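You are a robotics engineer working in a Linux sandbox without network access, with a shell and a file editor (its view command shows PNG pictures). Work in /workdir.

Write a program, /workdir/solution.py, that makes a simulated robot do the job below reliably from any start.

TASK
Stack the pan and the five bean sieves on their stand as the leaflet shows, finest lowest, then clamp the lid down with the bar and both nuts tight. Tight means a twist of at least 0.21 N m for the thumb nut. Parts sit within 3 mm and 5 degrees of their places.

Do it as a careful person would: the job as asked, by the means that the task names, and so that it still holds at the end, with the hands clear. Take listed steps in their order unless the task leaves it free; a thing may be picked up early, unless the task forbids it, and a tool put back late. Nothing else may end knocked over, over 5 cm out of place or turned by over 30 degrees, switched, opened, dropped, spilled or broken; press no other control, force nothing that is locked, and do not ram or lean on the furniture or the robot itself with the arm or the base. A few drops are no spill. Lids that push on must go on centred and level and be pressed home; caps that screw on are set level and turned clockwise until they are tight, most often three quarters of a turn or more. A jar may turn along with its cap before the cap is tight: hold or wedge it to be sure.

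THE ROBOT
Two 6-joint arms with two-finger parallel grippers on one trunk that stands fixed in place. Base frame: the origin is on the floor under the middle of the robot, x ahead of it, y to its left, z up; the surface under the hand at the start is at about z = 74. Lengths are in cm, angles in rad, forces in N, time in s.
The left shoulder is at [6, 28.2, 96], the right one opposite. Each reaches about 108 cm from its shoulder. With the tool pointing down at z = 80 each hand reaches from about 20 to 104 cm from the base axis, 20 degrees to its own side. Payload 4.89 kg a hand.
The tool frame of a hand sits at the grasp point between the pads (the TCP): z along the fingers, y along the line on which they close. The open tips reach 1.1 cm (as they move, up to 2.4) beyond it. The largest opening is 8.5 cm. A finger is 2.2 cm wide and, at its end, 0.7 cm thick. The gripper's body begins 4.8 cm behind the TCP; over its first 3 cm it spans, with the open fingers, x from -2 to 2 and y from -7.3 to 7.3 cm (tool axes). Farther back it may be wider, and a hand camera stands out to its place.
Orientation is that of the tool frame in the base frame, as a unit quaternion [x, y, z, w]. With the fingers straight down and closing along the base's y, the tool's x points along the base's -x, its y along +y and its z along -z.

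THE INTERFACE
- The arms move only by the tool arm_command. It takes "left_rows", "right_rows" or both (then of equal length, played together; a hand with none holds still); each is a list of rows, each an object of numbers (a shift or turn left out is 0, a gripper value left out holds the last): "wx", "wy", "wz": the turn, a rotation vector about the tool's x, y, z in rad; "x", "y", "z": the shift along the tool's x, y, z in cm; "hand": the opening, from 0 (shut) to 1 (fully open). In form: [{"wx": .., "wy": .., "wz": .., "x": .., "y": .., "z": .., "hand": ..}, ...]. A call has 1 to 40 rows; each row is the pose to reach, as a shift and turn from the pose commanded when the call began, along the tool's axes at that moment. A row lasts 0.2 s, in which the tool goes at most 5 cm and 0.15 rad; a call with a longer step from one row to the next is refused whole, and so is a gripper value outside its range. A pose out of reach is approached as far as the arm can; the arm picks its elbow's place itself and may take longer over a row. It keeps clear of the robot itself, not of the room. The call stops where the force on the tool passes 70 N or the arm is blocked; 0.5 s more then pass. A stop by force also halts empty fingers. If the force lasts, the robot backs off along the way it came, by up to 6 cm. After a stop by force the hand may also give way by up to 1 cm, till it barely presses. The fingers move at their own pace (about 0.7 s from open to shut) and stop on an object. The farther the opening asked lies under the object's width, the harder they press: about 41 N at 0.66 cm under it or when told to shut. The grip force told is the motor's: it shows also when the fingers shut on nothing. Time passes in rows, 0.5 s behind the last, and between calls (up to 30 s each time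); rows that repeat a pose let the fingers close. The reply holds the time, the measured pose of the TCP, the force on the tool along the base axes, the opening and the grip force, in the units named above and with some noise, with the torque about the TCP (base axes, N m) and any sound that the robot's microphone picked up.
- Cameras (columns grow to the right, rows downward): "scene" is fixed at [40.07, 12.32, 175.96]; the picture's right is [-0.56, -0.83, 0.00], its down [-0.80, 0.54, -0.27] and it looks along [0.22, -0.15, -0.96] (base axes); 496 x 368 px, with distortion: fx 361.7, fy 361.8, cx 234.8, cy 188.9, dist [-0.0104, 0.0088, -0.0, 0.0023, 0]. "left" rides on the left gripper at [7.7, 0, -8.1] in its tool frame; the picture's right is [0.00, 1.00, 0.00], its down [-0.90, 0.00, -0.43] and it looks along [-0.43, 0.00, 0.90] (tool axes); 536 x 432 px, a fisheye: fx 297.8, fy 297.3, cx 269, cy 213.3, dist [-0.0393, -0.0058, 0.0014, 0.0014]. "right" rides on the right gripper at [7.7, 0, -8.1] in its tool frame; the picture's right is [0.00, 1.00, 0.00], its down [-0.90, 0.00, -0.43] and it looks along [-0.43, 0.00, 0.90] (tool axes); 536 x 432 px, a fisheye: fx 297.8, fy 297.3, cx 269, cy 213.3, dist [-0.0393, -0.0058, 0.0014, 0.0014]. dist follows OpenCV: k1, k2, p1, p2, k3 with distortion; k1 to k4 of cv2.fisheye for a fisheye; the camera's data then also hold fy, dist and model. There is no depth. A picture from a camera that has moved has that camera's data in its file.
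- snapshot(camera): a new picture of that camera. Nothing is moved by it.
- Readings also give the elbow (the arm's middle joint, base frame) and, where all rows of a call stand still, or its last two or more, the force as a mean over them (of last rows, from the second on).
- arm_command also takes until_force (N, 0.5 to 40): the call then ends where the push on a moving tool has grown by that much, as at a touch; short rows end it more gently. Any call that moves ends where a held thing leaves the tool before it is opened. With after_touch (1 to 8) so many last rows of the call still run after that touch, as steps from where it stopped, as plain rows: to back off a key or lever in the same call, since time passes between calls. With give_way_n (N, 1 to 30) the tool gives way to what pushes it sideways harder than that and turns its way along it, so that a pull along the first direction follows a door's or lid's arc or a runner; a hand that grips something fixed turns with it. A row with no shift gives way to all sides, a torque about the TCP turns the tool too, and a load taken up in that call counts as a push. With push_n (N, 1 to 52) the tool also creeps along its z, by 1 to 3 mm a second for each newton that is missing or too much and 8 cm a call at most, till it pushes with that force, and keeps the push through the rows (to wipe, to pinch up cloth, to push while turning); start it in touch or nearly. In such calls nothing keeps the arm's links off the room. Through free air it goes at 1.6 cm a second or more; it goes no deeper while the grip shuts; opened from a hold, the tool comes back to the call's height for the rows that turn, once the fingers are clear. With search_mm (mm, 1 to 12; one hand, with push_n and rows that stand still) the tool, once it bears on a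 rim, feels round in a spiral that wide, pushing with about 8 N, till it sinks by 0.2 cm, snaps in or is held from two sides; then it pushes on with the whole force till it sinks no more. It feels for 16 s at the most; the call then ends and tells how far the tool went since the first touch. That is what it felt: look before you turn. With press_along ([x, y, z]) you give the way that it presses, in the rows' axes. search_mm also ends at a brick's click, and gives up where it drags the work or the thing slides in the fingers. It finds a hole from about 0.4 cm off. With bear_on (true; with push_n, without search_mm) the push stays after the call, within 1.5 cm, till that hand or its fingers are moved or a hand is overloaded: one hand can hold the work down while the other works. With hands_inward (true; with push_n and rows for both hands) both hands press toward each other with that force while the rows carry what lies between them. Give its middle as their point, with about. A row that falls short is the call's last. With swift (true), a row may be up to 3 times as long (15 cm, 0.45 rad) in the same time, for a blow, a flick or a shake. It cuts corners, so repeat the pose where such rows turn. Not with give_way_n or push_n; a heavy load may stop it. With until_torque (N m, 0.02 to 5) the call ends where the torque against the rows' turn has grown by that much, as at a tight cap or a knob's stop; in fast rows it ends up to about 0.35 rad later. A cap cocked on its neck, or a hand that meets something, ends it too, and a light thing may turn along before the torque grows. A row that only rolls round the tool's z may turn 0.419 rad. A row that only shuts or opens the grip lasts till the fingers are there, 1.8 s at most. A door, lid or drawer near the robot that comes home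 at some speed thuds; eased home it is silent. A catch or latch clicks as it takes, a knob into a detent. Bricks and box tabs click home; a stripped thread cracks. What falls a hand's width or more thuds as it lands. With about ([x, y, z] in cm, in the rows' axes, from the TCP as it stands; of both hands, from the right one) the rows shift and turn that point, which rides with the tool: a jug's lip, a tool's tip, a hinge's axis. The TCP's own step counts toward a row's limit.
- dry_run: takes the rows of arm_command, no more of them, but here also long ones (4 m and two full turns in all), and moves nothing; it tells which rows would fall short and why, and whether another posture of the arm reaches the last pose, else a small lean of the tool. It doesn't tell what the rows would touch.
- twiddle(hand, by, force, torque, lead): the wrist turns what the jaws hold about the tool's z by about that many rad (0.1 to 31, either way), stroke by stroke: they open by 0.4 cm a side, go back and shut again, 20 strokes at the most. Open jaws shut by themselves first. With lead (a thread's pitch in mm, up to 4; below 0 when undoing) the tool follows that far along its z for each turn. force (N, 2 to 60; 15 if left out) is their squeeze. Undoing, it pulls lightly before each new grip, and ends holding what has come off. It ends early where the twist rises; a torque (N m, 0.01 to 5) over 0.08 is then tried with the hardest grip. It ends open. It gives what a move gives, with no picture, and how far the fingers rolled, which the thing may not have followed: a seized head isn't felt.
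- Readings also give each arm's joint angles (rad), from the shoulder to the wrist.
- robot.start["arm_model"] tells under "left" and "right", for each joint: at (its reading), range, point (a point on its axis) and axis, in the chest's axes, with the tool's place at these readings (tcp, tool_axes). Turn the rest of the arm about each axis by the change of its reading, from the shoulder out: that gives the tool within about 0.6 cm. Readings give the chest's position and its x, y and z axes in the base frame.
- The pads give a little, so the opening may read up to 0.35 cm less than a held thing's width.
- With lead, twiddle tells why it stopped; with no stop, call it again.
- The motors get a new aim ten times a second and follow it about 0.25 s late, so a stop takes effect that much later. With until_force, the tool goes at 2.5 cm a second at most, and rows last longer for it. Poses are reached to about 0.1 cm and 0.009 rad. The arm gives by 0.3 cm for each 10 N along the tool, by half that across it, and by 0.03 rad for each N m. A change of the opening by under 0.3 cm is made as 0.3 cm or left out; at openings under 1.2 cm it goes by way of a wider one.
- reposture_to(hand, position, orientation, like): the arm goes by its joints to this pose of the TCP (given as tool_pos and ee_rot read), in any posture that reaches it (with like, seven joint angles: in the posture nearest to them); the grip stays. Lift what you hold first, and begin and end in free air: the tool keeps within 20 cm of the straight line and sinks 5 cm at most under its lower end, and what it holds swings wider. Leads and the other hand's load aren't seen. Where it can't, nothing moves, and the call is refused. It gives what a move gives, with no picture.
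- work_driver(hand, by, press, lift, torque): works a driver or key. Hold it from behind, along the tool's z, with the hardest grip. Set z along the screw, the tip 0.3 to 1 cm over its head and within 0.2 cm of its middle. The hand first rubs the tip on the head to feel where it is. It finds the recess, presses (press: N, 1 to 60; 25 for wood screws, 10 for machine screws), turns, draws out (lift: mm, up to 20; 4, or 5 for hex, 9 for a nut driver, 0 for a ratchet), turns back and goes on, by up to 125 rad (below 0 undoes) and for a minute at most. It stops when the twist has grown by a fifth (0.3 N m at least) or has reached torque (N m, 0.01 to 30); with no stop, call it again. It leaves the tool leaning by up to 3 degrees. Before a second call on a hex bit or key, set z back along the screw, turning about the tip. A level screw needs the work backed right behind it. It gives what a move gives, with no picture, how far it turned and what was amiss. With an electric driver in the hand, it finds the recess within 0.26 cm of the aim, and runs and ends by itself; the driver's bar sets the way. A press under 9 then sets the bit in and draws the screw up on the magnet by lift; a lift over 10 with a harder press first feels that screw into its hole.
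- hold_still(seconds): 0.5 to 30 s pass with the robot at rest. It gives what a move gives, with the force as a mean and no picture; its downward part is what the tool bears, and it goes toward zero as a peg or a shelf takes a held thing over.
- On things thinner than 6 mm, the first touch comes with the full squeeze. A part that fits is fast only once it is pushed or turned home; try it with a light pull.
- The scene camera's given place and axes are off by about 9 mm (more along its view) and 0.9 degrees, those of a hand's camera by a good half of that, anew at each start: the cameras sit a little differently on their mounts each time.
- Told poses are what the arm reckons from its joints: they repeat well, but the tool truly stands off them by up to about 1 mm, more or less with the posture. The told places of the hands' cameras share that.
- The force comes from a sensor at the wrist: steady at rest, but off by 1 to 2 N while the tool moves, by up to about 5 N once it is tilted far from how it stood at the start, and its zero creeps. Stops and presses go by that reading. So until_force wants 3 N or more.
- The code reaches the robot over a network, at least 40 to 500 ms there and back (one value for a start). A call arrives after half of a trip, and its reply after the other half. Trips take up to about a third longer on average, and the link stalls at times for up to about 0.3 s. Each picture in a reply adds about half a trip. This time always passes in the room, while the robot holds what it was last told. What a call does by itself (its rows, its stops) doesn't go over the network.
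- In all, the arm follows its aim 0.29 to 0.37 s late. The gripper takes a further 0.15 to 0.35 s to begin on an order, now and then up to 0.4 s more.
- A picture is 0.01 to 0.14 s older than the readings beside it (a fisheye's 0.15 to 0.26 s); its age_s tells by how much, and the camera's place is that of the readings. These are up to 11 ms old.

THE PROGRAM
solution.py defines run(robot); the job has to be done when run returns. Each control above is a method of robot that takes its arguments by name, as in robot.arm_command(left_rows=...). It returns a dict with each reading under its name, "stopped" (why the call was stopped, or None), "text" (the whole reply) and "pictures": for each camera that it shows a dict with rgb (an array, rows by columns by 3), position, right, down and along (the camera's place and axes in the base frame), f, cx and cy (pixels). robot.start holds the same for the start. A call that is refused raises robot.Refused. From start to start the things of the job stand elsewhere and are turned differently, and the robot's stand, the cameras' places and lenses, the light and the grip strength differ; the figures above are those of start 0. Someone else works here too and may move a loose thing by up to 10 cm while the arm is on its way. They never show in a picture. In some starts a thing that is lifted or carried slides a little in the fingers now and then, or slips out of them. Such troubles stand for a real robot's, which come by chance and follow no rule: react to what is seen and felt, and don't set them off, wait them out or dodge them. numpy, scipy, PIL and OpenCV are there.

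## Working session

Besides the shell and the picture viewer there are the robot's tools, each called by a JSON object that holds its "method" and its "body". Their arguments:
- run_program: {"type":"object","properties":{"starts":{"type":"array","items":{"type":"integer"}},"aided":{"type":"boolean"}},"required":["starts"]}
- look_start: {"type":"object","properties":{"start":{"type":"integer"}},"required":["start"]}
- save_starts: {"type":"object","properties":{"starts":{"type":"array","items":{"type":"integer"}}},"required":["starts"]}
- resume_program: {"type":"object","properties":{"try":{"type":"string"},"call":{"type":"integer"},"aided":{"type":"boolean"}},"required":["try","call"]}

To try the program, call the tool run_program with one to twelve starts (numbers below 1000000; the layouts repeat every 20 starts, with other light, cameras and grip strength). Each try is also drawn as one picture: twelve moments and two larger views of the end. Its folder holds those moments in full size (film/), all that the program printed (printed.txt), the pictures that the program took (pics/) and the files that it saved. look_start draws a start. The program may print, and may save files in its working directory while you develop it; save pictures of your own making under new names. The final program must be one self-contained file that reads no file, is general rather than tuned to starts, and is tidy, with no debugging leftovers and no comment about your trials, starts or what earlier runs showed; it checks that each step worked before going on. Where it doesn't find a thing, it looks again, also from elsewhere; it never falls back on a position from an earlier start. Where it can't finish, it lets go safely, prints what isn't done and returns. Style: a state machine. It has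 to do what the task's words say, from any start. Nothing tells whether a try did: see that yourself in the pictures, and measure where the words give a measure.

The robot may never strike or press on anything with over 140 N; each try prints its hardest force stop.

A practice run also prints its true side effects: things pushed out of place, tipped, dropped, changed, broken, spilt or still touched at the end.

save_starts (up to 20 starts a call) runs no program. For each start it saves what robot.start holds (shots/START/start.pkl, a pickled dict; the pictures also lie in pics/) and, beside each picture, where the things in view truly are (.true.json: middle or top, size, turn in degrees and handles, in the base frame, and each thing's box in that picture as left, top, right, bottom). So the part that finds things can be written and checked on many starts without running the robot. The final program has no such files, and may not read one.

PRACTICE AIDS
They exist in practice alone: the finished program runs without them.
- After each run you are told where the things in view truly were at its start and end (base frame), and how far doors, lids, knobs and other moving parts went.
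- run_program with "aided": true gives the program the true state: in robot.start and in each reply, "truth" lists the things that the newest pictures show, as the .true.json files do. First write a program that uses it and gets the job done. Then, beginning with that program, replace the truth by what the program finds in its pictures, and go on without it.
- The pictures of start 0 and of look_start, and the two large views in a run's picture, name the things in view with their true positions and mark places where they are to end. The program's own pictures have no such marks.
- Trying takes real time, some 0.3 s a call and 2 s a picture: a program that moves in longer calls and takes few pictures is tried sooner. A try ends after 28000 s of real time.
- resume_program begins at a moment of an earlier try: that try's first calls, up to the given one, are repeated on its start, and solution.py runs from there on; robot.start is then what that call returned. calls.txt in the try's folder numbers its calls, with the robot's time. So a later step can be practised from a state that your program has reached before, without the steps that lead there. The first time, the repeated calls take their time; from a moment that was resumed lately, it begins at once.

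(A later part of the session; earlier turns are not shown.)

View /workdir/v/f101.png

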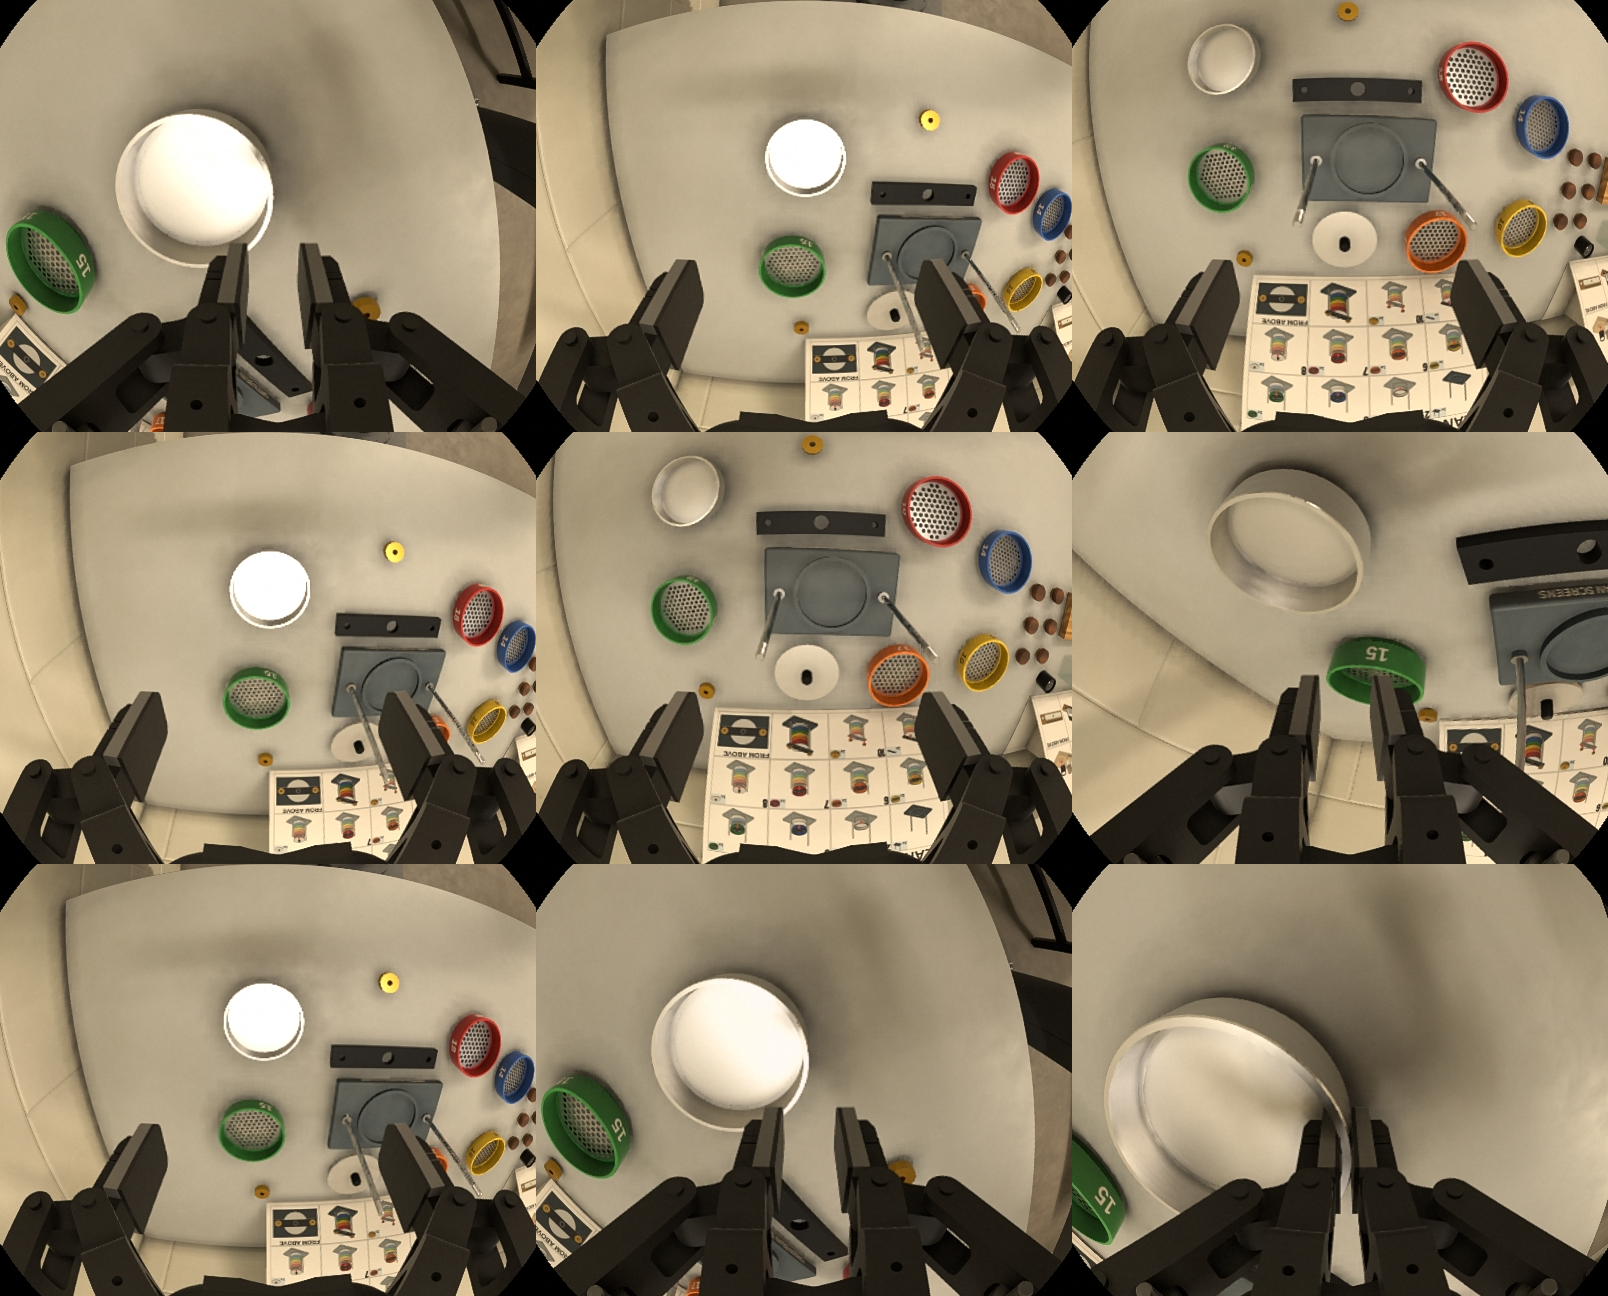

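```bash
cd /workdir && cat src/c_vision.py; grep -n "ATTEMPTS" src/*.py; cat runs/040_start101/pics/049_right.json
```

```text
# ---------------------------------------------------------------- seeing

class View:
    """A picture from a hand's fisheye camera, with its colours taken relative to the table's."""

    def __init__(self, picture, arm):
        self.arm, self.hand = arm, arm.pose.copy()
        axes = Rotation.from_matrix(np.column_stack([picture["right"], picture["down"], picture["along"]]))
        self.told = frame(picture["position"], axes.as_rotvec())
        self.focus = np.array([picture["f"], picture["fy"]])
        self.centre = np.array([picture["cx"], picture["cy"]])
        self.lens = np.r_[np.ravel(picture["dist"])[3::-1], 1.0]
        self.fingers = [(self.hand @ place, solid) for place, solid in hand_solids(arm.width)]
        pixels = picture["rgb"][:260:3, 40:-40:3].reshape(-1, 3).astype(float)
        level = pixels.mean(1)
        plain = (np.ptp(pixels, axis=1) < 0.35 * level) & (level > np.percentile(level, 35)) & (pixels.max(1) < 250)
        self.white = np.median(pixels[plain if plain.any() else slice(None)], axis=0)
        self.image = (picture["rgb"] / self.white).astype(np.float32)

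    @property
    def camera(self):
        return self.told @ frame(self.arm.mount[:3], self.arm.mount[3:])

    def project(self, points):
        q = carry(inverse(self.camera), points)
        radius = np.hypot(q[..., 0], q[..., 1]) + 1e-9
        angle = np.minimum(np.arctan2(radius, q[..., 2]), 1.5)
        return q[..., :2] * (angle * np.polyval(self.lens, angle ** 2) / radius)[..., None] * self.focus + self.centre

    def shows(self, points, others=()):
        """Which points are in the picture and hidden neither by the fingers nor by the other parts."""
        pixels, eye = self.project(points), self.camera[:3, 3]
        seen = np.all((pixels > 3) & (pixels < np.array(self.image.shape[1::-1]) - 4), 1)
        seen &= np.linalg.norm((pixels - self.centre) / self.focus, axis=1) < 0.95
        for pose, solid in self.fingers + [(part.pose, solid) for part in others for solid in part.solids]:
            if not solid.hole:
                back = inverse(pose)
                seen &= ~solid.hides(carry(back, eye), carry(back, points + 0.4 * unit(eye - points)), 0.12)
        return seen

    def sample(self, pixels):
        pixels = pixels.astype(np.float32)
        return cv2.remap(self.image, pixels[..., 0], pixels[..., 1], cv2.INTER_CUBIC, borderMode=cv2.BORDER_REPLICATE)


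class Outline:
    """The edges that a part at a supposed pose has in one view, and the contrast across each of them."""

    STEP = 0.5

    def __init__(self, view, part, pose, others=(), reach=0.0):
        self.view, self.part, self.pose = view, part, pose
        points, along, outward, tone = part.edges(carry(inverse(pose), view.camera[:3, 3]))
        seen = view.shows(carry(pose, points), others)
        self.count, self.share = int(seen.sum()), seen.mean()
        if self.count < 8:
            self.count = 0
            return
        self.points, tone = carry(pose, points[seen]), tone[seen]
        self.pixels = view.project(self.points)
        slope = np.stack([view.project(self.points + 0.01 * axis) - self.pixels for axis in np.eye(3)], -1) / 0.01
        along = unit(np.einsum("nij,nj->ni", slope, along[seen] @ pose[:3, :3].T))
        self.normal = along[:, ::-1] * (1, -1)
        self.normal *= np.sign(np.einsum("ni,nij,nj->n", self.normal, slope, outward[seen] @ pose[:3, :3].T))[:, None]
        self.gain = np.einsum("ni,nij->nj", self.normal, slope)
        self.half = int((reach * np.linalg.norm(self.gain, axis=1).max() + 4) / self.STEP)
        across = np.arange(-self.half - 1, self.half + 2) * self.STEP
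        line = self.pixels[:, None] + self.normal[:, None] * across[:, None]
        self.colours = sum(view.sample(line + k * along[:, None]) for k in (-1, 0, 1)) / 3
        fall = self.colours[:, :-2] - self.colours[:, 2:]
        self.contrast = np.where(tone.any(1)[:, None], np.maximum(np.einsum("nkc,nc->nk", fall, tone), 0),
                                 np.linalg.norm(fall, axis=2) / np.sqrt(3))

    def motion(self, pose):
        """Pixels by which each edge moves per shift and turn of the given frame, along its own axes."""
        return np.hstack([self.gain @ pose[:3, :3], np.cross(self.points - pose[:3, 3], self.gain) @ pose[:3, :3]])

    def score(self, moves):
        """How much contrast the edges meet after each of several moves (edges by moves, in pixels)."""
        index = np.clip(np.rint(moves / self.STEP).astype(int) + self.half, 0, 2 * self.half)
        return np.take_along_axis(self.contrast / (self.contrast + 0.05), index, 1).sum(0)

    def offsets(self, window):
        """How far off the picture has each edge, in pixels, and how strong it is there."""
        c, rows = self.contrast, np.arange(self.count)
        across = (np.arange(c.shape[1]) - self.half) * self.STEP
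        peak = np.zeros_like(c)
        peak[:, 1:-1] = c[:, 1:-1] * ((c[:, 1:-1] >= c[:, :-2]) & (c[:, 1:-1] > c[:, 2:]))
        peak *= (np.abs(across) <= window) / (1 + (across / window) ** 2)
        best = np.clip(peak.argmax(1), 1, c.shape[1] - 2)
        before, top, after = c[rows, best - 1], c[rows, best], c[rows, best + 1]
        between = np.clip(0.5 * (before - after) / np.minimum(before - 2 * top + after, -1e-6), -0.5, 0.5)
        return across[best] + between * self.STEP, top * (peak.max(1) > 0)

    def weights(self, window):
        offsets, strength = self.offsets(window)
        return offsets, strength ** 2 / (strength ** 2 + 0.07 ** 2) / (1 + (offsets / (0.35 * window)) ** 2)

    def match(self):
        """Share of the edges that the picture has where they should be."""
        if not self.count:
            return 0.0
        offsets, strength = self.offsets(2.5)
        limit = max(1.0, 0.07 * np.median(np.linalg.norm(self.gain, axis=1)))
        return np.mean((strength > 0.03) & (np.abs(offsets) < limit))


def moved(pose, twist):
    return pose @ frame(twist[:3], twist[3:])


def outlines(views, part, pose, others, reach=0.0):
    return [line for line in (Outline(view, part, pose, others, reach) for view in views) if line.count]


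def slide(views, part, pose, others, reach):
    """The pose, moved level by up to `reach` to where the part's edges meet most contrast."""
    lines = outlines(views, part, pose, others, 1.5 * reach)
    steps = np.linspace(-reach, reach, 15)
    turns = [0.0] if part.round else np.linspace(-reach, reach, 9) / 14
    twists = np.array([(x, y, 0, 0, 0, turn) for x in steps for y in steps for turn in turns])
    if not lines:
        return pose
    return moved(pose, twists[np.argmax(sum(line.score(line.motion(pose) @ twists.T) for line in lines))])


def settle(views, part, pose, others, freedom, windows=(2.5, 2.0, 1.5, 1.5)):
    """Least squares on the edges; `freedom` is how far each shift and turn may be expected to go."""
    freedom, total = np.asarray(freedom, float), np.zeros(6)
    for window in windows:
        normal, right = np.eye(6), -total / (freedom + 1e-9)
        for line in outlines(views, part, pose, others):
            offsets, weights = line.weights(window)
            motion = line.motion(pose) * freedom
            normal += 0.3 * motion.T @ (motion * weights[:, None])
            right += 0.3 * motion.T @ (offsets * weights)
        twist = np.linalg.solve(normal, right) * freedom
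        pose, total = moved(pose, twist), total + twist
    return pose


def level_freedom(part):
    return np.array([2, 2, 0, 0, 0, 0 if part.round else 0.2])


def fit(views, part, pose, others=(), reach=0.6):
    """The pose of a part that stands level near the given pose."""
    while reach > 0.15:
        pose, reach = slide(views, part, pose, others, reach), reach / 2.5
    return settle(views, part, pose, others, level_freedom(part))


def calibrate(arm, views, parts, others):
    """Find how the camera really sits on the hand, from several views of the same parts.

    Returns the poses of the parts as this arm sees them.
    """
    poses = [part.pose for part in parts]
    own = {(i, view): fit([view], part, part.pose, others(part), 1.2) for i, part in enumerate(parts) for view in views}
    spread = np.r_[0.5, 0.5, 0.7, 0.012, 0.012, 0.012, np.concatenate([level_freedom(part) for part in parts]), 0.5]
    for window in (3, 3, 3, 2.5, 2, 1.5, 1.5, 1.5):
        normal, right = np.eye(len(spread)), np.zeros(len(spread))
        right[:6] = -arm.mount / spread[:6]
        for i, part in enumerate(parts):
            for view in views:
                line = Outline(view, part, own.get((i, view), poses[i]), others(part))
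                if line.share < 0.4 or not line.count or (window < 3 and line.match() < 0.4):
                    continue
                offsets, weights = line.weights(window)
                if own:
                    there = carry(poses[i] @ inverse(line.pose), line.points)
                    gap = np.sum((line.points - there) * line.gain, 1)
                    offsets, weights = offsets + gap, weights * (line.match() > 0.4) / (1 + np.mean(gap ** 2) / 25)
                motion = np.zeros((line.count, len(spread)))
                motion[:, :6] = -line.motion(view.camera)
                motion[:, 6 * i + 6:6 * i + 12] = line.motion(poses[i])
                motion[:, -1] = 1
                motion *= spread
                normal += 0.1 * motion.T @ (motion * weights[:, None])
                right += 0.1 * motion.T @ (offsets * weights)
        step = np.linalg.solve(normal, right) * spread
        arm.mount = arm.mount + step[:6]
        poses = [moved(pose, twist) for pose, twist in zip(poses, step[6:-1].reshape(-1, 6))]
        own = {}
    return poses


def ramp(value, none, full):
    return np.clip((value - none) / (full - none), 0, 1)


def blurred(image, size):
    return cv2.GaussianBlur(image, (0, 0), size)


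class Plan:
    """A view redrawn as a map of the level at some height, for finding parts by colour and form."""

    CELL, MARGIN = 0.3, 12.0

    def __init__(self, view, height, area, others=()):
        xs, ys = (np.arange(low - self.MARGIN, high + self.MARGIN, self.CELL) for low, high in area)
        self.points = np.stack([*np.meshgrid(xs, ys), np.full((len(ys), len(xs)), height)], -1)
        coarse = self.points[1::3, 1::3]
        shown = view.shows(coarse.reshape(-1, 3), others).reshape(coarse.shape[:2]).astype(np.float32)
        self.shown = (cv2.resize(shown, (len(xs), len(ys))) > 0.9).astype(np.float32)
        self.image = np.maximum(view.sample(view.project(self.points)), 1e-3)
        self.hue, self.vivid, self.light = cv2.split(cv2.cvtColor(self.image, cv2.COLOR_RGB2HSV))
        reach = np.arange(-40, 41) * self.CELL
        self.x, self.y = np.meshgrid(reach, reach)

    def coloured(self, hue, vivid=0.3, spread=11):
        off = np.abs((self.hue - hue + 180) % 360 - 180)
        return ramp(off, spread + 3, spread - 3) * ramp(self.vivid, 0.65 * vivid, vivid)

    def plain(self):
        return ramp(self.vivid, 0.25, 0.15) * ramp(self.light, 0.45, 0.6)

    def black(self):
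        return ramp(self.light, 0.45, 0.33) * ramp(self.vivid, 0.4, 0.3)

    def mean(self, values, zone, least=0.5):
        """The mean over a zone laid round each cell, zero where too little of the zone is seen."""
        rows, columns = (np.flatnonzero(zone.any(axis)) for axis in (1, 0))
        zone = zone[rows[0]:rows[-1] + 1, columns[0]:columns[-1] + 1].astype(np.float32) / zone.sum()
        total, seen = (cv2.filter2D(a, -1, zone, borderType=cv2.BORDER_CONSTANT)
                       for a in (np.float32(values) * self.shown, self.shown))
        return total / np.maximum(seen, least)

    def band(self, inner, outer):
        radius = np.hypot(self.x, self.y)
        return (radius >= inner) & (radius <= outer)

    def oblong(self, half, yaw):
        c, s = np.cos(yaw), np.sin(yaw)
        return (np.abs(c * self.x + s * self.y) <= half[0]) & (np.abs(c * self.y - s * self.x) <= half[1])

    def roundness(self, radii):
        """How much of a circle's edge runs round each cell."""
        smooth = blurred(np.log(self.light), 0.7)
        down, right = (g * cv2.erode(self.shown, np.ones((5, 5))) for g in np.gradient(smooth))
        total = np.zeros_like(smooth)
        for c, s, _ in direction(np.arange(16) * np.pi / 16):
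            across, along = np.abs(right * c + down * s), np.abs(down * c - right * s)
            edge = np.float32(np.maximum(across - 2 * along, 0) / (across + 0.02))
            for side in (-1, 1):
                total += np.max([np.roll(edge, np.rint(side * r * np.array([s, c]) / self.CELL).astype(int), (0, 1))
                                 for r in radii], axis=0)
        return total / 32

    def likeness(self, part):
        """For each cell, how like the part it looks there, and at which yaw."""
        if not part.round:
            half = part.solids[0].half
            body = self.black() if part.kind == "bar" else self.coloured(210, 0.1, 25) * ramp(self.vivid, 0.35, 0.25)
            yaws = np.arange(0, np.pi, 0.1 if part.kind == "bar" else 0.16)
            scores = np.array([self.mean(body, self.oblong(half, yaw), 0.7) -
                               self.mean(body, self.oblong(half + 2, yaw) & ~self.oblong(half + 0.6, yaw))
                               for yaw in yaws])
            return scores.max(0), yaws[scores.argmax(0)]
        if part.kind == "nut":
            shine = ramp(self.light / np.maximum(blurred(self.light, 8), 1e-3), 1.12, 1.3)
            body = np.maximum(self.coloured(BRASS, 0.35), shine)
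            score = self.mean(body, self.band(0.5, 1.4), 0.8) - 1.5 * self.mean(body, self.band(2.3, 3.0))
        elif part.kind == "lid":
            score = self.mean(self.black(), self.band(0, 0.7), 0.8) * self.mean(self.plain(), self.band(2.2, 4.2)) ** 3
        elif part.hue is None:
            floor, knob = self.mean(self.plain(), self.band(0, 5.0)), self.mean(self.black(), self.band(0, 3))
            score = 1.5 * self.roundness((RING - WALL, RING)) * floor ** 4 * (1 - 15 * knob)
        else:
            body = self.coloured(part.hue, 0.27, 11 if part.hue < 90 else 18)
            score = (1.3 * self.mean(body, self.band(4.6, 5.6)) - self.mean(body, self.band(0, 2.5))
                     - self.mean(body, self.band(7.5, 8.5)))
        return score, 0 * score

    def candidates(self, part, count=3, least=0.3):
        score, yaws = self.likeness(part)
        edge = int(self.MARGIN / self.CELL)
        score = score[edge:-edge, edge:-edge].copy()
        points, yaws = self.points[edge:-edge, edge:-edge], yaws[edge:-edge, edge:-edge]
        found = []
        while len(found) < count and score.max() > least:
            best = np.unravel_index(score.argmax(), score.shape)
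            found.append((score[best], upright(*points[best][:2], TABLE, yaws[best])))
            score[np.linalg.norm(points - points[best], axis=-1) < max(part.solids[0].half)] = 0
        return found


def sightings(view, part, area, others=()):
    """Where a part like this stands on the table within the area, as (certainty, pose)."""
    height = TABLE + {"ring": 2.4 if part.hue is not None else 3.6, "lid": 2.3}.get(part.kind, 1.2)
    found = []
    for likeness, pose in Plan(view, height, area, others).candidates(part):
        pose = fit([view], part, pose, others, 0.6 if part.kind == "nut" else 1.2)
        loose = settle([view], part, pose, others, level_freedom(part) + (0, 0, 0.7, 0, 0, 0))
        line = Outline(view, part, pose if view.arm.calibrated else loose, others)
        free = all(other.solids[0].distance(carry(inverse(other.pose), pose[None, :3, 3] + UP))[0]
                   > min(part.solids[0].half) - 1 for other in others)
        if line.share > 0.45 and line.match() > 0.5 and free:
            found.append((min(likeness, 0.8) * line.match() * line.share ** 0.5, pose @ part.lie))
    return found


def agreement(views, part, pose, others):
    """How well the views bear a pose out, or None if they hardly show the place."""
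    lines = [line for line in outlines(views, part, pose, others) if line.share > 0.3]
    return np.average([line.match() for line in lines], weights=[line.count for line in lines]) if lines else None


def proof(view, part, pose, others):
    """How well a view shows a part on the stack. A sieve's rim is like the lid's, so the black knob has to show too."""
    if part.kind == "lid":
        knob = part.solids[-1]
        top = carry(pose, 0.6 * knob.rim + knob.high * UP)
        if np.percentile(view.sample(view.project(top[None])), 80) > 0.35:
            return 0.0
    return agreement([view], part, pose, others) or 0.0


def match(view, part, pose, others=()):
    return Outline(view, part, pose, others).match()


def best_of(view, part, trials, others, reach):
    """The best pose, free to tilt and rise, that can be reached from several trial poses."""
    trials = [slide([view], part, trial, others, reach) for trial in trials]
    trials.sort(key=lambda trial: -match(view, part, trial, others))
    freedom = (0.5, 0.5, 0.5, 0.1, 0.1, 0 if part.round else 0.03)
    poses = [settle([view], part, trial, others, freedom, (4, 3, 2, 1.5, 1.5)) for trial in trials[:3]]
    return max(poses, key=lambda pose: match(view, part, pose, others))


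def propped(view, part, area, others):
    """Where a fallen sieve, pan or lid lies partly or wholly on other things, as (certainty, pose)."""
    eye, height = view.camera[:3, 3], TABLE + 4.5
    leans = [np.zeros(3), *(tilt * way for tilt in (0.2, 0.4, 0.6) for way in direction(np.arange(8) * np.pi / 4))]
    guesses = [(0.4, [part.pose])] if part.pose is not None and part.pose[2, 3] < height else []
    for likeness, seen in Plan(view, height, area).candidates(part, 2, 0.2):
        ray, trials = (np.r_[seen[:2, 3], height] - eye) / (height - eye[2]), []
        for lean in leans:
            about = backed(frame(turn=lean), part.middle)
            rise = -carry(about, part.solids[0].rim)[:, 2].min()
            trials += [shifted(about, eye + ray * (base + rise - eye[2])) for base in (TABLE, TABLE + PLATE)]
        guesses.append((likeness, trials))
    found = []
    for likeness, trials in guesses:
        pose = best_of(view, part, trials, others, 1.0)
        line = Outline(view, part, pose, others)
        level = any(tilt_of(flat) < 0.07 and flat[2, 3] < TABLE + 0.8 for flat in (pose, pose @ part.over))
        another = any(np.linalg.norm((pose - other.pose)[:3, 3]) < 1.5 for other in others)
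        print('        propped %.2f' % likeness, fmt(pose), '%.2f %.2f' % (line.share, line.match()))  # dbg
        if line.share > 0.45 and line.match() > 0.6 and not (level or another):
            found.append((min(likeness + 0.2, 0.8) * line.match() * line.share ** 0.5, pose @ part.lie))
    return found


def clearest(lines):
    return max(lines, key=lambda line: line.count * (line.match() - 0.25))


def rolled(view, part, others):
    """Where a sieve or pan that was stood on its side is now, as (certainty, pose)."""
    model, trials = wheel(part), [part.footing() @ frame((0, roll, 0)) for roll in range(-10, 11, 2)]
    line = clearest([Outline(view, model, fit([view], model, trial, others, 1.2), others) for trial in trials])
    print('        rolled', fmt(line.pose), fmt(part.footing()), '%.2f %.2f' % (line.share, line.match()))  # dbg
    return [(0.8 * line.match(), line.pose @ model.lie)] if line.share > 0.4 and line.match() > 0.5 else []


def way_up(view, place, others):
    """How a nut lies near a place: the outline that finds the most edges there, and the nut's pose by it."""
    part = fallen_nut()
    ways = [(part, 0.0), (part.lying(part.over), 0.0), *((part.lying(part.side), k * np.pi / 8) for k in range(16))]
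    line = clearest([Outline(view, way, fit([view], way, upright(*place, yaw), others), others) for way, yaw in ways])
    print('        way up', fmt(line.pose), '%.2f %.2f' % (line.share, line.match()))  # dbg
    return line, line.pose @ line.part.lie


def toppled(view, part, area, others):
    """Where a fallen nut lies on the table or on the stand's plate, any way up, as (certainty, pose)."""
    found = []
    for base in (TABLE, TABLE + PLATE):
        for likeness, seen in Plan(view, base + 1.2, area, others).candidates(part, 2, 0.25):
            place = np.r_[seen[:2, 3], base]
            if (gap_to(place[None] - 0.1 * UP, others) < 0) != (base > TABLE):
                continue
            line, pose = way_up(view, place, others)
            if line.share > 0.5 and line.match() > 0.55:
                found.append((min(likeness + 0.2, 0.8) * line.match() * line.share ** 0.5, pose))
    return found


def fallen_sightings(view, part, area, others):
    """Where a part may lie after a fall, as (certainty, pose); at any one place only the best fits count."""
    if part.kind == "nut":
        return toppled(view, part, area, others)
    found = []
    for way in [part, part.lying(part.over)] if part.underside else [part]:
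        found += sightings(view, way, area, others) + (propped(view, way, area, others) if part.round else [])
    fits = [(match(view, part, pose, others), pose) for _, pose in found]
    found = [entry for entry, (share, pose) in zip(found, fits)
             if share > max(other for other, rival in fits if apart(pose, rival) < RING) - 0.1]
    on_side = part.underside and part.pose is not None and abs(part.pose[2, 2]) < 0.5
    return found + (rolled(view, part, others) if on_side else [])


def in_hand(view, part, expected):
    """Where a held part lies in the tool's frame, or None if it is not seen there."""
    def slipped(sink, angle=0.0):
        pads = frame((0, 0, 1.5))
        return view.hand @ pads @ frame(sink * UP, (0, angle, 0)) @ inverse(pads) @ expected

    firm = settle([view], part, slide([view], part, slipped(0), (), 0.3), (),
                  (0.3, 0.3, 0.02, 0.003, 0.003, 0 if part.round else 0.03))
    loose = best_of(view, part, [slipped(sink) for sink in (0, 0.3, 0.6, 0.9, 1.2)], (), 0.4)
    if match(view, part, loose) < 0.75:
        trials = [slipped(sink, angle) for sink in (0, 0.4, 0.8) for angle in np.arange(-0.42, 0.43, 0.07)]
        loose = best_of(view, part, [loose, *trials], (), 0.7)
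    gain, change = match(view, part, loose) - match(view, part, firm), inverse(firm) @ loose
    clear = part.kind != "nut" and (change[2, 3] < -0.15 or tilt_of(change) > 0.03)
    pose = loose if gain > (0.02 if clear else 0.12) else firm
    print('      in hand', part.name, fmt(inverse(view.hand) @ firm), '%.2f' % match(view, part, firm), '| loose', fmt(inverse(view.hand) @ loose), '%.2f' % match(view, part, loose), 'LOOSE' if pose is loose else '')  # dbg
    return inverse(view.hand) @ pose if match(view, part, pose) > 0.45 else None


def fmt(pose):  # dbg
    return '(%.2f %.2f %.2f t %.1f %.1f y %.1f)' % (*pose[:3, 3], *np.degrees(pose[:2, 2]), np.degrees(yaw_of(pose)))  # dbg


src/e_job.py:13:ATTEMPTS = 7
src/e_job.py:82:                if self.attempts[self.part] > ATTEMPTS + 2:
src/e_job.py:84:                state = self.recover if self.attempts[self.part] < ATTEMPTS else self.give_up
src/e_job.py:481:        if self.attempts[part] >= ATTEMPTS:
src/t_turn.py:5:ATTEMPTS = 12
{"position": [43.78, -35.24, 94.97], "right": [-0.8674, 0.4976, -0.0002], "down": [0.4483, 0.7815, 0.4339], "along": [0.216, 0.3763, -0.9009], "f": 297.8, "cx": 269.0, "cy": 213.3, "fy": 297.3, "dist": [-0.0393, -0.0058, 0.0014, 0.0014], "model": "fisheye", "age_s": 0.193}
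```

```bash
cd /workdir && cat src/b_model.py | sed -n 1,140p; grep -n "def look" -A16 src/d_arm.py; cat build.sh; cat replay.py; ls
```

```text
# ---------------------------------------------------------------- the parts

BRIGHT = np.ones(3) / 3
ANY = np.zeros(3)


def tint(hue):
    """Weights on red, green and blue that answer to a hue and not to grey."""
    return np.cos(np.radians(hue - np.array([0, 120, 240]))) * 2 / 3


class Solid:
    """An upright cylinder (one half size) or box (two), or a hole of that form.

    `tone` is the colour measure that falls from inside to outside of its edges, None if these are not used.
    """

    def __init__(self, half, low, high, tone=None, x=0.0, hole=False, bevel=0.0, ledge=0.0, sides=False, spacing=0.4):
        self.half, self.round = np.broadcast_to(half, 2), np.isscalar(half)
        self.low, self.high, self.middle = low, high, np.array([x, 0.0, 0.0])
        self.tone, self.hole, self.bevel, self.ledge, self.sides = tone, hole, bevel, ledge, sides
        if self.round:
            count = max(16, int(2 * np.pi * half / spacing))
            self.outward = direction(np.arange(count) * 2 * np.pi / count)
            self.rim = self.middle + half * self.outward
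        else:
            rims, normals = [], []
            for k in range(4):
                steps = np.arange(-1, 1, spacing / half[1 - k % 2])[1:] * (half[1 - k % 2] - bevel)
                normal, along = direction(k * np.pi / 2), direction((k + 1) * np.pi / 2)
                rims.append(self.middle + half[k % 2] * normal + np.outer(steps, along))
                normals.append(np.tile(normal, (len(steps), 1)))
            self.rim, self.outward = np.vstack(rims), np.vstack(normals)
        if hole:
            self.outward = -self.outward

    def edges(self, eye):
        """Points of its outline as seen from the eye, with their tangents and the way out of the material."""
        facing = np.sum((eye - self.rim) * self.outward, 1) > 0
        upper, lower = np.flatnonzero(facing != (eye[2] > self.high)), np.flatnonzero(facing)
        index, top = np.r_[upper, lower], np.arange(len(upper) + len(lower)) < len(upper)
        outward, along = self.outward[index], np.cross(UP, self.outward[index])
        points = self.rim[index] + np.where(top[:, None], self.high * UP, self.low * UP + self.ledge * outward)
        outward = outward + np.outer(np.where(top, 1, -1), UP)
        if self.bevel:
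            normal = unit(np.cross(along, points - eye))
            points += self.bevel * (normal * np.sign(np.sum(normal * outward, 1))[:, None] - outward)
        if self.hole:
            share = (np.where(top, self.low, self.high) - eye[2]) / (points[:, 2] - eye[2])
            through = eye + share[:, None] * (points - eye) - self.middle
            keep = np.hypot(through[:, 0], through[:, 1]) < self.half[0] + 0.02 - self.ledge * top
            points, along, outward = points[keep], along[keep], outward[keep]
        if self.sides:
            heights = np.outer(np.arange(self.low + 0.2, self.high - 0.1, 0.4), UP)
            x, y, _ = eye - self.middle
            flank = np.arccos(min(self.half[0] / (np.hypot(x, y) + 1e-9), 0.5))
            for side in direction(np.arctan2(y, x) + np.array([flank, -flank])):
                points = np.vstack([points, self.middle + self.half[0] * side + heights])
                along = np.vstack([along, np.tile(UP, (len(heights), 1))])
                outward = np.vstack([outward, np.tile(side, (len(heights), 1))])
        return points, along, outward

    def hides(self, eye, points, margin):
        """Which points lie behind it, seen from the eye."""
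        start, ray = eye - self.middle, points - eye + 1e-9
        lower = np.r_[-self.half, self.low] - margin
        upper = np.r_[self.half, self.high] + margin
        a, b = (lower - start) / ray, (upper - start) / ray
        enter, leave = np.minimum(a, b).max(1), np.maximum(a, b).min(1)
        if self.round:
            square = np.sum(ray[:, :2] ** 2, 1)
            nearest = -(ray[:, :2] @ start[:2]) / square
            chord = np.sqrt(np.maximum(nearest ** 2 - (start[:2] @ start[:2] - upper[0] ** 2) / square, 0))
            enter, leave = np.maximum(enter, nearest - chord), np.minimum(leave, nearest + chord)
        return np.maximum(enter, 0) < np.minimum(leave, 1)

    def distance(self, points):
        """How far points are from it, taking it to reach down to the table."""
        flat = np.abs((points - self.middle)[:, :2])
        beside = np.linalg.norm(flat, axis=1, keepdims=True) - self.half[0] if self.round else flat - self.half
        gaps = np.column_stack([beside, points[:, 2] - self.high])
        return np.linalg.norm(np.maximum(gaps, 0), axis=1) + np.minimum(gaps.max(1), 0)


class Part:
    """A thing of the job: what it looks like, and where it was last seen.

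    `underside` holds the solids that it shows when it stands upside down, and `lie` is where it lies in its frame.
    """

    def __init__(self, name, kind, solids, hue=None, underside=None, lie=np.eye(4)):
        self.name, self.kind, self.solids, self.hue = name, kind, solids, hue
        self.underside, self.lie = underside, lie
        self.round = solids[0].round and abs(lie[2, 2]) > 0.5
        self.middle = (solids[0].low + solids[0].high) / 2
        self.over = frame(solids[0].high * UP, (0, np.pi, 0))
        self.side = frame((-self.middle, 0, solids[0].half[0]), (0, np.pi / 2, 0))
        self.pose = None

    def lying(self, lie):
        return Part(self.name, self.kind, self.solids, self.hue, self.underside, lie)

    def footing(self):
        """The upright frame on the table under its middle, facing the way that its top does."""
        x, y, _ = carry(self.pose, self.middle * UP)
        return upright(x, y, TABLE, np.arctan2(self.pose[1, 2], self.pose[0, 2]))

    def edges(self, eye):
        place, solids = self.lie, self.solids
        if self.underside and carry(inverse(place), eye)[2] < solids[0].high / 2:
            place, solids = place @ self.over, self.underside
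        eye, found = carry(inverse(place), eye), []
        for solid in solids:
            if solid.tone is not None:
                points, along, outward = solid.edges(eye)
                keep = np.ones(len(points), bool)
                for other in solids:
                    if other is not solid and other.high > solid.high and not other.hole:
                        keep &= ~other.hides(eye, points + (0.25, 0.25, 0) * outward, 0.02)
                found.append(np.hstack([points, along, outward, np.tile(solid.tone, (len(points), 1))])[keep])
        points, along, outward, tone = np.hsplit(np.vstack(found), 4)
        return carry(place, points), along @ place[:3, :3].T, outward @ place[:3, :3].T, tone


def gap_to(points, parts):
    """The least distance from the points to the parts."""
    return min(solid.distance(carry(inverse(part.pose), points)).min() for part in parts
               for solid in part.solids if not solid.hole and solid.high - solid.low > 0.1)


RING, WALL, PITCH = 5.35, 0.35, 2.8
SPIGOT, SPIGOT_RADIUS, RING_TOP = 0.8, 4.95, 3.6
PLATE, ROD, ROD_TOP = 2.0, 7.6, 22.3
NUT, NUT_HEIGHT, BAR_HEIGHT, LID_TOP = 1.46, 1.6, 1.2, 1.25
BAR_SEAT = PLATE + 6 * PITCH + LID_TOP - 0.05
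SIEVES = {"blue": 222, "green": 124, "yellow": 47, "orange": 23, "red": 1}      # finest first; hue
BRASS = 42


def circle(radius, height, tone=ANY, hole=False, spacing=0.4):
133:    def look(self):
134-        self.rest()
135-        return View(self.robot.snapshot(camera=self.side)["pictures"][self.side], self)
136-
137-    def underside(self, pose, opening):
138-        """Points on the downward faces of the hand."""
139-        inner, tip = opening / 2, fingertip(opening)
140-        faces = [(-2, 2, 0, inner, -4.8), (-1.1, 1.1, inner, inner + 0.7, tip),
141-                 (-1.35, 1.35, inner, inner + 1.5, tip - 1.4), (-2, 2, inner, inner + 2.5, -2.0),
142-                 (-2, 2, inner, min(inner + 4.3, 7.3), -3.5), (-2, 2, inner, 6.5 + 0.1 * opening, -5.0),
143-                 (-5.7, 10, 0, 2, -7.5)]
144-        points = np.array([(x, side * y, z) for back, front, near, far, z in faces for side in (-1, 1)
145-                           for x in np.linspace(back, front, int(front - back) + 2)
146-                           for y in np.linspace(near, far, int(far - near) + 2)])
147-        around = direction(np.arange(24) * np.pi / 12)
148-        return carry(pose, np.vstack([points, *(4.6 * around - height * UP for height in (8, 13, 18))]))
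149-
#!/bin/bash
cd /workdir
if [ "$1" = final ]; then cat src/[a-h]_*.py | grep -v '# dbg$' | cat -s | python3 -c "
import sys,re
s=sys.stdin.read()
s=re.sub(r'\n+(?=(def |class |# -----))', '\n\n\n', s)
s=re.sub(r'(# -{20,}[^\n]*)\n\n\n', r'\1\n\n', s)
sys.stdout.write(s)" > solution.py
else cat src/[a-h]_*.py $@ src/z_dev.py > solution.py; fi
python3 -m py_compile solution.py && wc -l solution.py
# feed logged replies to the program (valid only while it makes the same kinds of calls)
import sys,types,numpy as np,time
from logs import read
L=read(sys.argv[1])
class Refused(Exception): pass
class End(BaseException): pass
class R:
    start=L[0][2]; n=0; clock=0; Refused=Refused
    def __getattr__(s,name):
        def f(**k):
            i=s.n+1
            while i<len(L) and not(L[i][0]==name and (name!='snapshot' or L[i][1]==k)): i+=1
            if i>=len(L): raise End
            s.n=i; s.clock=L[i][2].get('clock',s.clock); return L[i][2]
        return f
import glob
g={}
for f in sorted(glob.glob('/workdir/src/[a-h]_*.py')): exec(compile(open(f).read(),f,'exec'),g)
try: g['run'](R())
except End: print('end of log')
__pycache__
build.sh
cal0.npy
cal0.py
cases
dev.py
final_v7.py
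lay.py
lib0.py
logs.py
mkcases.py
mock.py
mont.py
o0.txt
o1.txt
o2.txt
o25_a.txt
o29a.txt
o29b.txt
o3.txt
o41a.txt
o41b.txt
o42a.txt
o42b.txt
o4_after.txt
o4_before.txt
o5.txt
o6.txt
o7_after.txt
o7_before.txt
o8.txt
o9.txt
pics
r28.pkl
r53.pkl
replay.py
rp
runs
shots
solution.py
src
src_v1
src_v2
src_v3
src_v4
src_v5
src_v6
src_v7
start0
sub.py
t1.py
t10.py
t11.py
t12.py
t13.py
t14.py
t15.py
t16.py
t17.py
t18.py
t19.py
t2.py
t20.py
t21.py
t22.py
t23.py
t24.py
t25.py
t26.py
t27.py
t28.py
t29.py
t3.py
t30.py
t31.py
t32.py
t33.py
t34.py
t35.py
t36.py
t37.py
t38.py
t39.py
t4.py
t40.py
t41.py
t42.py
t43.py
t44.py
t45.py
t46.py
t47.py
t48.py
t49.py
t5.py
t50.py
t51.py
t52.py
t53.py
t54.py
t6.py
t7.py
t8.py
t9.py
v
vis0.py
wheels.pkl
```

```bash
cd /workdir && sed -n 140,200p src/b_model.py; sed -n 1,150p src/e_job.py; cat dev.py; cat runs/040_start101/pics/000_right.json; sed -n 1,30p src/d_arm.py
```

```text
def circle(radius, height, tone=ANY, hole=False, spacing=0.4):
    return Solid(radius, height - 0.001, height, tone, hole=hole, spacing=spacing)


def ring_underside(tone):
    return [Solid(RING, 0, PITCH, tone), Solid(SPIGOT_RADIUS, PITCH, RING_TOP),
            Solid(SPIGOT_RADIUS - 0.3, PITCH - 0.1, RING_TOP, tone, hole=True)]


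def sieve(name, hue):
    tone = tint(hue) - 0.1 * BRIGHT         # in the shade there is little left of a dark colour but its darkness
    solids = [Solid(RING, SPIGOT, RING_TOP, tone), Solid(RING - WALL, 1.0, RING_TOP + 0.03, tone, hole=True, ledge=0.3)]
    return Part(name, "ring", solids, hue, ring_underside(tone - 0.1 * BRIGHT))


def pan():
    solids = [Solid(RING, SPIGOT, RING_TOP, ANY), circle(RING - 0.04, RING_TOP),
              Solid(RING - WALL, 1.0, RING_TOP, ANY, hole=True), circle(RING - WALL, RING_TOP, hole=True)]
    return Part("pan", "ring", solids, None, ring_underside(ANY))


def wheel(ring):
    """A sieve or pan that stands on its side, where its flanks and its spigot make the outline."""
    body = Solid(RING, 0, RING_TOP, ring.underside[0].tone, ledge=SPIGOT_RADIUS - RING, sides=True)
    circles = [solid for solid in ring.solids if solid.high - solid.low < 0.1]
    return Part(ring.name, ring.kind, [body, *circles], ring.hue, ring.underside, ring.side)


def lid():
    return Part("lid", "lid", [Solid(RING, SPIGOT, LID_TOP), circle(RING, LID_TOP),
                               Solid(0.84, LID_TOP, 3.3, -BRIGHT, sides=True, spacing=0.2)])


def bar():
    holes = [Solid(radius, 0.05, BAR_HEIGHT, -BRIGHT, x, hole=True)
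             for radius, x in ((0.5, -ROD), (1.05, 0), (0.5, ROD))]
    return Part("bar", "bar", [Solid((9.2, 1.7), 0, BAR_HEIGHT, -BRIGHT, bevel=0.05, spacing=0.3), *holes])


def nut(name):
    return Part(name, "nut", [Solid(NUT, 0.4, NUT_HEIGHT, tint(BRASS), spacing=0.3),
                              circle(NUT, NUT_HEIGHT, spacing=0.3), circle(0.42, NUT_HEIGHT, BRIGHT, hole=True)])


def fallen_nut():
    def disc_and_collar(disc, collar):
        return [Solid(NUT, *disc, ANY, sides=True, spacing=0.3), Solid(0.8, *collar, ANY, sides=True, spacing=0.25),
                circle(0.42, NUT_HEIGHT, BRIGHT, hole=True)]

    return Part("nut", "nut", disc_and_collar((0.5, NUT_HEIGHT), (0, 0.5)), None,
                disc_and_collar((0, 1.1), (1.1, NUT_HEIGHT)))


def stand():
    solids = [Solid((9.8, 6.6), 0.4, PLATE, -BRIGHT, bevel=0.25)]
    for x in (-ROD, ROD):
        solids += [Solid(0.8, PLATE, PLATE + 0.8, ANY, x), Solid(0.4, PLATE + 0.8, ROD_TOP, ANY, x, sides=True)]
    return Part("stand", "stand", solids)


def rod_tip():
# ---------------------------------------------------------------- the job

BENCH = ((24, 104), (-66, 40))                                  # where loose parts are looked for
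DEPTH = {"ring": 3.8, "lid": 4.1, "bar": 2.6, "nut": 2.8}       # height of the TCP over the foot of a gripped part
GIRTH = {"ring": 0.45, "lid": 1.8, "bar": 3.4, "nut": 2.95}     # opening when it is gripped
OPENING = {"ring": 2.05, "lid": 3.6, "bar": 4.3, "nut": 4.2}    # opening on the way down to it
ENTRY = {"ring": SPIGOT, "lid": SPIGOT, "bar": 2.3, "nut": 0.4}  # how far it slides into or over its seat
LEAD = 0.125 / (2 * np.pi)                                      # a nut's advance for each rad
FREE_RUN = 35.0                                                 # rad that a nut is spun, ending just clear of the bar
TWIST_AIM, TWIST_LEAST = 0.36, 0.28                             # N m; both leave a margin over the 0.21 asked for
AWKWARD = 12                                                    # cost of a plan above which dragging first is weighed
LEAFLET_SLOPE = 0.7                                             # how far its board leans back for each cm of height
ATTEMPTS = 7


def lowest(entries):
    return min(entries, key=lambda entry: entry[0])


def alike(a, b):
    """From 0 to 1, how nearly two poses of a hand have the fingers in the same place."""
    lean, turn = np.linalg.norm(a[:3, 2] - b[:3, 2]), np.sin(yaw_of(a) - yaw_of(b))
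    return np.exp(-(apart(a, b) / 3) ** 2 - (2 * turn) ** 2 - (4 * lean) ** 2)


def wall_grips(radius, height):
    """Grips on a ring's wall, in its frame, that lean along the wall and have a finger's corner at that height."""
    slant = frame(turn=(0, -np.pi / 6, 0)) @ frame((-1.1, 0, -fingertip(0)))
    return [hand_pose((0.2, side * radius, height), 0.0) @ slant for side in (-1, 1)]


class Thread:
    """A nut on its rod: the arm that works it, where that arm has its axis, and how far it has run."""

    def __init__(self, arm, axis):
        self.arm, self.axis = arm, axis
        self.turned, self.eased = 0.0, 0
        self.caught, self.tight, self.seen_home = False, False, False

    def hand(self, heading):
        foot = max(ROD_TOP - ENTRY["nut"] - LEAD * self.turned, BAR_SEAT + BAR_HEIGHT)
        return hand_pose((*self.axis, TABLE + foot + DEPTH["nut"]), heading)


class Job:
    """The state machine: each state is a method that does one step and returns the next state."""

    def __init__(self, robot):
        self.arms = [Arm(robot, "left"), Arm(robot, "right")]
        self.stand, self.bar = stand(), bar()
        self.nuts = [nut("first nut"), nut("second nut")]
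        self.layers = [pan(), *(sieve(name, hue) for name, hue in SIEVES.items()), lid()]
        self.order = [*self.layers, self.bar, *self.nuts]
        self.seats = {part: frame((0, 0, PLATE + PITCH * level)) for level, part in enumerate(self.layers)}
        self.seats[self.bar] = frame((0, 0, BAR_SEAT))
        for side, part in zip((-1, 1), self.nuts):
            self.seats[part] = frame((side * ROD, 0, ROD_TOP - ENTRY["nut"]))
        self.placed, self.threads = [], {}
        self.attempts = dict.fromkeys(self.order, 0)
        self.arm, self.part = self.arms[1], self.order[0]
        self.grasp = None               # pose of the hand that takes the part
        self.hold = None                # where the part lies in the tool's frame while it is held
        self.goal = None                # where the part is to go
        self.release = None             # pose of the hand that puts it there
        self.errand = None              # state that follows once it is gripped
        self.bedding = None             # the arm that bedded the bar in, and its pose
        self.places = []                # where parts may be put down: where they lay, and in between
        self.bumps = []                 # grasps at which the fingers ran into something
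        self.blocks = {arm: [] for arm in self.arms}    # poses on the way to which an arm was held up
        self.wall = -60.0               # how far to the right the arms may go
        self.back = np.inf              # how far ahead the leaflet's foot may be

    def run(self):
        state = self.survey
        while state is not None:
            print('==', state.__name__, self.part.name, self.arm.side, 't', self.arm.robot.clock, 'call', self.arm.robot.n)  # dbg
            try:
                state = state()
            except (Trouble, self.arm.robot.Refused) as trouble:
                print(f"{self.part.name}: {trouble}")
                self.attempts[self.part] += 1
                if self.attempts[self.part] > ATTEMPTS + 2:
                    break
                state = self.recover if self.attempts[self.part] < ATTEMPTS else self.give_up
        self.report()

    def report(self):
        undone = [f"the {part.name} is not in place" for part in self.order if part not in self.placed]
        undone += [f"the {part.name} is not tight" for part, thread in self.threads.items() if not thread.tight]
        if undone:
            print("Not done: " + "; ".join(undone) + ".")
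        elif not all(thread.seen_home for thread in self.threads.values()):
            print("All is stacked and both nuts are tight, but they were not seen to lie on the bar.")
        else:
            print("Done: pan, sieves and lid are stacked, and the bar is clamped with both nuts tight.")

    # ------------------------------------------------------------ keeping track of things

    def others(self, part=None):
        return [other for other in (self.stand, *self.order) if other is not part and other.pose is not None]

    def unstacked(self, part=None):
        return [other for other in self.others(part) if other not in self.placed]

    def seat(self, part):
        return self.stand.pose @ self.seats[part]

    def on_stack(self, part, pose):
        return apart(pose, self.stand.pose) < ROD + 1 and pose[2, 3] > self.seat(part)[2, 3] - 1

    def put_stand(self, pose):
        self.stand.pose = pose
        for part in self.placed:
            part.pose = self.seat(part)

    def look(self):
        view = self.arm.look()
        if self.hold is not None:
            self.part.pose = view.hand @ self.hold
        return view

    def find(self, part, views, area=BENCH):
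        """Look for a part on the table; sets its pose and returns whether it was found.

        After a mishap it may lie any way up.
        """
        others, fallen = self.others(part), self.attempts.get(part)
        area = ((area[0][0], min(area[0][1], self.back + 4.5)), area[1])
        best = (0.3 if part.name == "pan" else 0.5 if fallen and part.kind == "nut" else 0.4, None)
        for view in views:
            own = [other for other in views if other.arm is view.arm and view.arm.calibrated]
            for certainty, pose in (fallen_sightings if fallen else sightings)(view, part, area, others):
                if len(own) > 1:
                    pose = fit(own, part, pose, others, 0.3)
                    certainty *= min(1.0, (agreement(own, part, pose, others) or 0.0) / 0.7) ** 2
                if part.pose is not None and apart(pose, part.pose) < 1.5:
                    certainty += 0.15
                best = max(best, (certainty, pose), key=lambda entry: entry[0])
            if best[0] > 0.55:
                break
        print('      find', part.name, '%.2f' % best[0], fmt(best[1]) if best[1] is not None else None)  # dbg
        if best[1] is not None:
            part.pose = best[1]
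        return best[1] is not None

    def find_near(self, part, view, span=12):
        x, y = part.pose[:2, 3]
        return self.find(part, [view], ((x - span, x + span), (y - span, y + span)))

    def find_on_stack(self, part, view):
import numpy as np,cv2,time
np.set_printoptions(suppress=True,linewidth=220,precision=3)
from logs import *; from mont import mont
import glob,os
for _f in sorted(glob.glob('/workdir/src/[a-h]_*.py')): exec(compile(open(_f).read(),_f,'exec'))
class FakeArm:
    def __init__(s,side): s.side=side; s.mount=np.zeros(6); s.calibrated=False
def mkview(s,arms):
    side=s.get('side') or s['cam']; a=arms[side]; r=s['read']
    a.pose=frame(r[side+'_tool_pos'],Rotation.from_quat(r[side+'_ee_rot']).as_rotvec()); a.width=r[side+'_width']
    v=View(s['pic'],a); v.rgb=s['pic']['rgb']; v.s=s; v.side=side; return v
def mkparts(truth):
    out=[]
    for t in truth:
        n=t['name']; p=None
        if 'stand' in n and 'sieve' in n: p=stand()
        elif 'pan' in n: p=pan()
        elif 'lid' in n: p=lid()
        elif 'sieve' in n and n.split()[0] in SIEVES: p=sieve(n.split()[0],SIEVES[n.split()[0]])
        elif 'clamp bar' in n: p=bar()
        elif 'thumb nut' in n: p=nut('nut')
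        if p: p.pose=upright(*t['centre'][:2],t['foot_top_z'][0],np.radians(t['yaw'])); p.true=p.pose.copy(); out.append(p)
    return out
def alltruth(S):
    T={}
    for s in S:
        for t in s['truth'] or []: T.setdefault((t['name'],round(t['centre'][0]),round(t['centre'][1])),t)
    return list(T.values())
def overlay(v,items,sc=2,others=None,crop=None):
    im=cv2.resize(v.rgb[...,::-1].copy(),None,fx=sc,fy=sc,interpolation=cv2.INTER_CUBIC)
    for part,pose in items:
        l=Outline(v,part,pose,[p for p in (others or []) if p is not part])
        if not l.count: continue
        o,f=l.offsets(2.5)
        for u,g in zip(l.pixels,(f>.03)&(abs(o)<1)):
            cv2.circle(im,tuple(np.round(((u+.5)*sc-.5)*16).astype(int)),14,(0,255,0) if g else (255,0,255),-1,cv2.LINE_AA,4)
    if crop: im=im[crop[1]*sc:crop[3]*sc,crop[0]*sc:crop[2]*sc]
    return im
RUNS=['007_start%d'%i for i in(1,2,3,7,10,12,15,16)]

def old(run,idx,arms): return [mkview(pickle.load(open('/workdir/runs/%s/snap_%03d.pkl'%(run,i),'rb')),arms) for i in idx]
def case(e):
    a=FakeArm(e['shot']['side']); a.mount=e['mount']; a.calibrated=True
    return mkview(e['shot'],{a.side:a}),mkparts(e['others']),np.array(e['t']['centre'])
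{"position": [55.36, -36.53, 114.02], "right": [-0.0012, 1.0, -0.0006], "down": [0.9021, 0.0014, 0.4315], "along": [0.4315, -0.0, -0.9021], "f": 297.8, "cx": 269.0, "cy": 213.3, "fy": 297.3, "dist": [-0.0393, -0.0058, 0.0014, 0.0014], "model": "fisheye", "age_s": 0.168}# ---------------------------------------------------------------- arms

class Arm:
    """One arm with its gripper and camera."""

    WRIST, OFFSET, KNUCKLE, FOLD, REACH, ROLL = 24.2, 13.7, 10.0, 15.3, 80.2, 2.85
    UPPER_ARM, FOREARM, OPEN = 42.5, 39.2, 8.5

    def __init__(self, robot, side):
        self.robot, self.side = robot, side
        self.sign = 1 if side == "right" else -1
        self.base = np.add(robot.start["arm_model"][side]["point"][0], robot.start["chest position"])
        self.mount, self.calibrated = np.zeros(6), False
        self.note(robot.start)

    def note(self, reply):
        side = self.side
        self.pose = frame(reply[side + "_tool_pos"], Rotation.from_quat(reply[side + "_ee_rot"]).as_rotvec())
        self.width = reply[side + "_width"]
        self.force = np.array(reply.get(side + "_mean force", reply[side + "_wrist_force"]), float)
        self.twist = reply[side + "_torque"][2]
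        self.roll = self.sign * reply[side + "_joint angles"][6]
        self.stopped = reply["stopped"]

    @property
    def position(self):
        return self.pose[:3, 3].copy()

    def posture(self, pose):
        """The arm's bearing, its stretch from the shoulder, and where its outer wrist joint is."""
```

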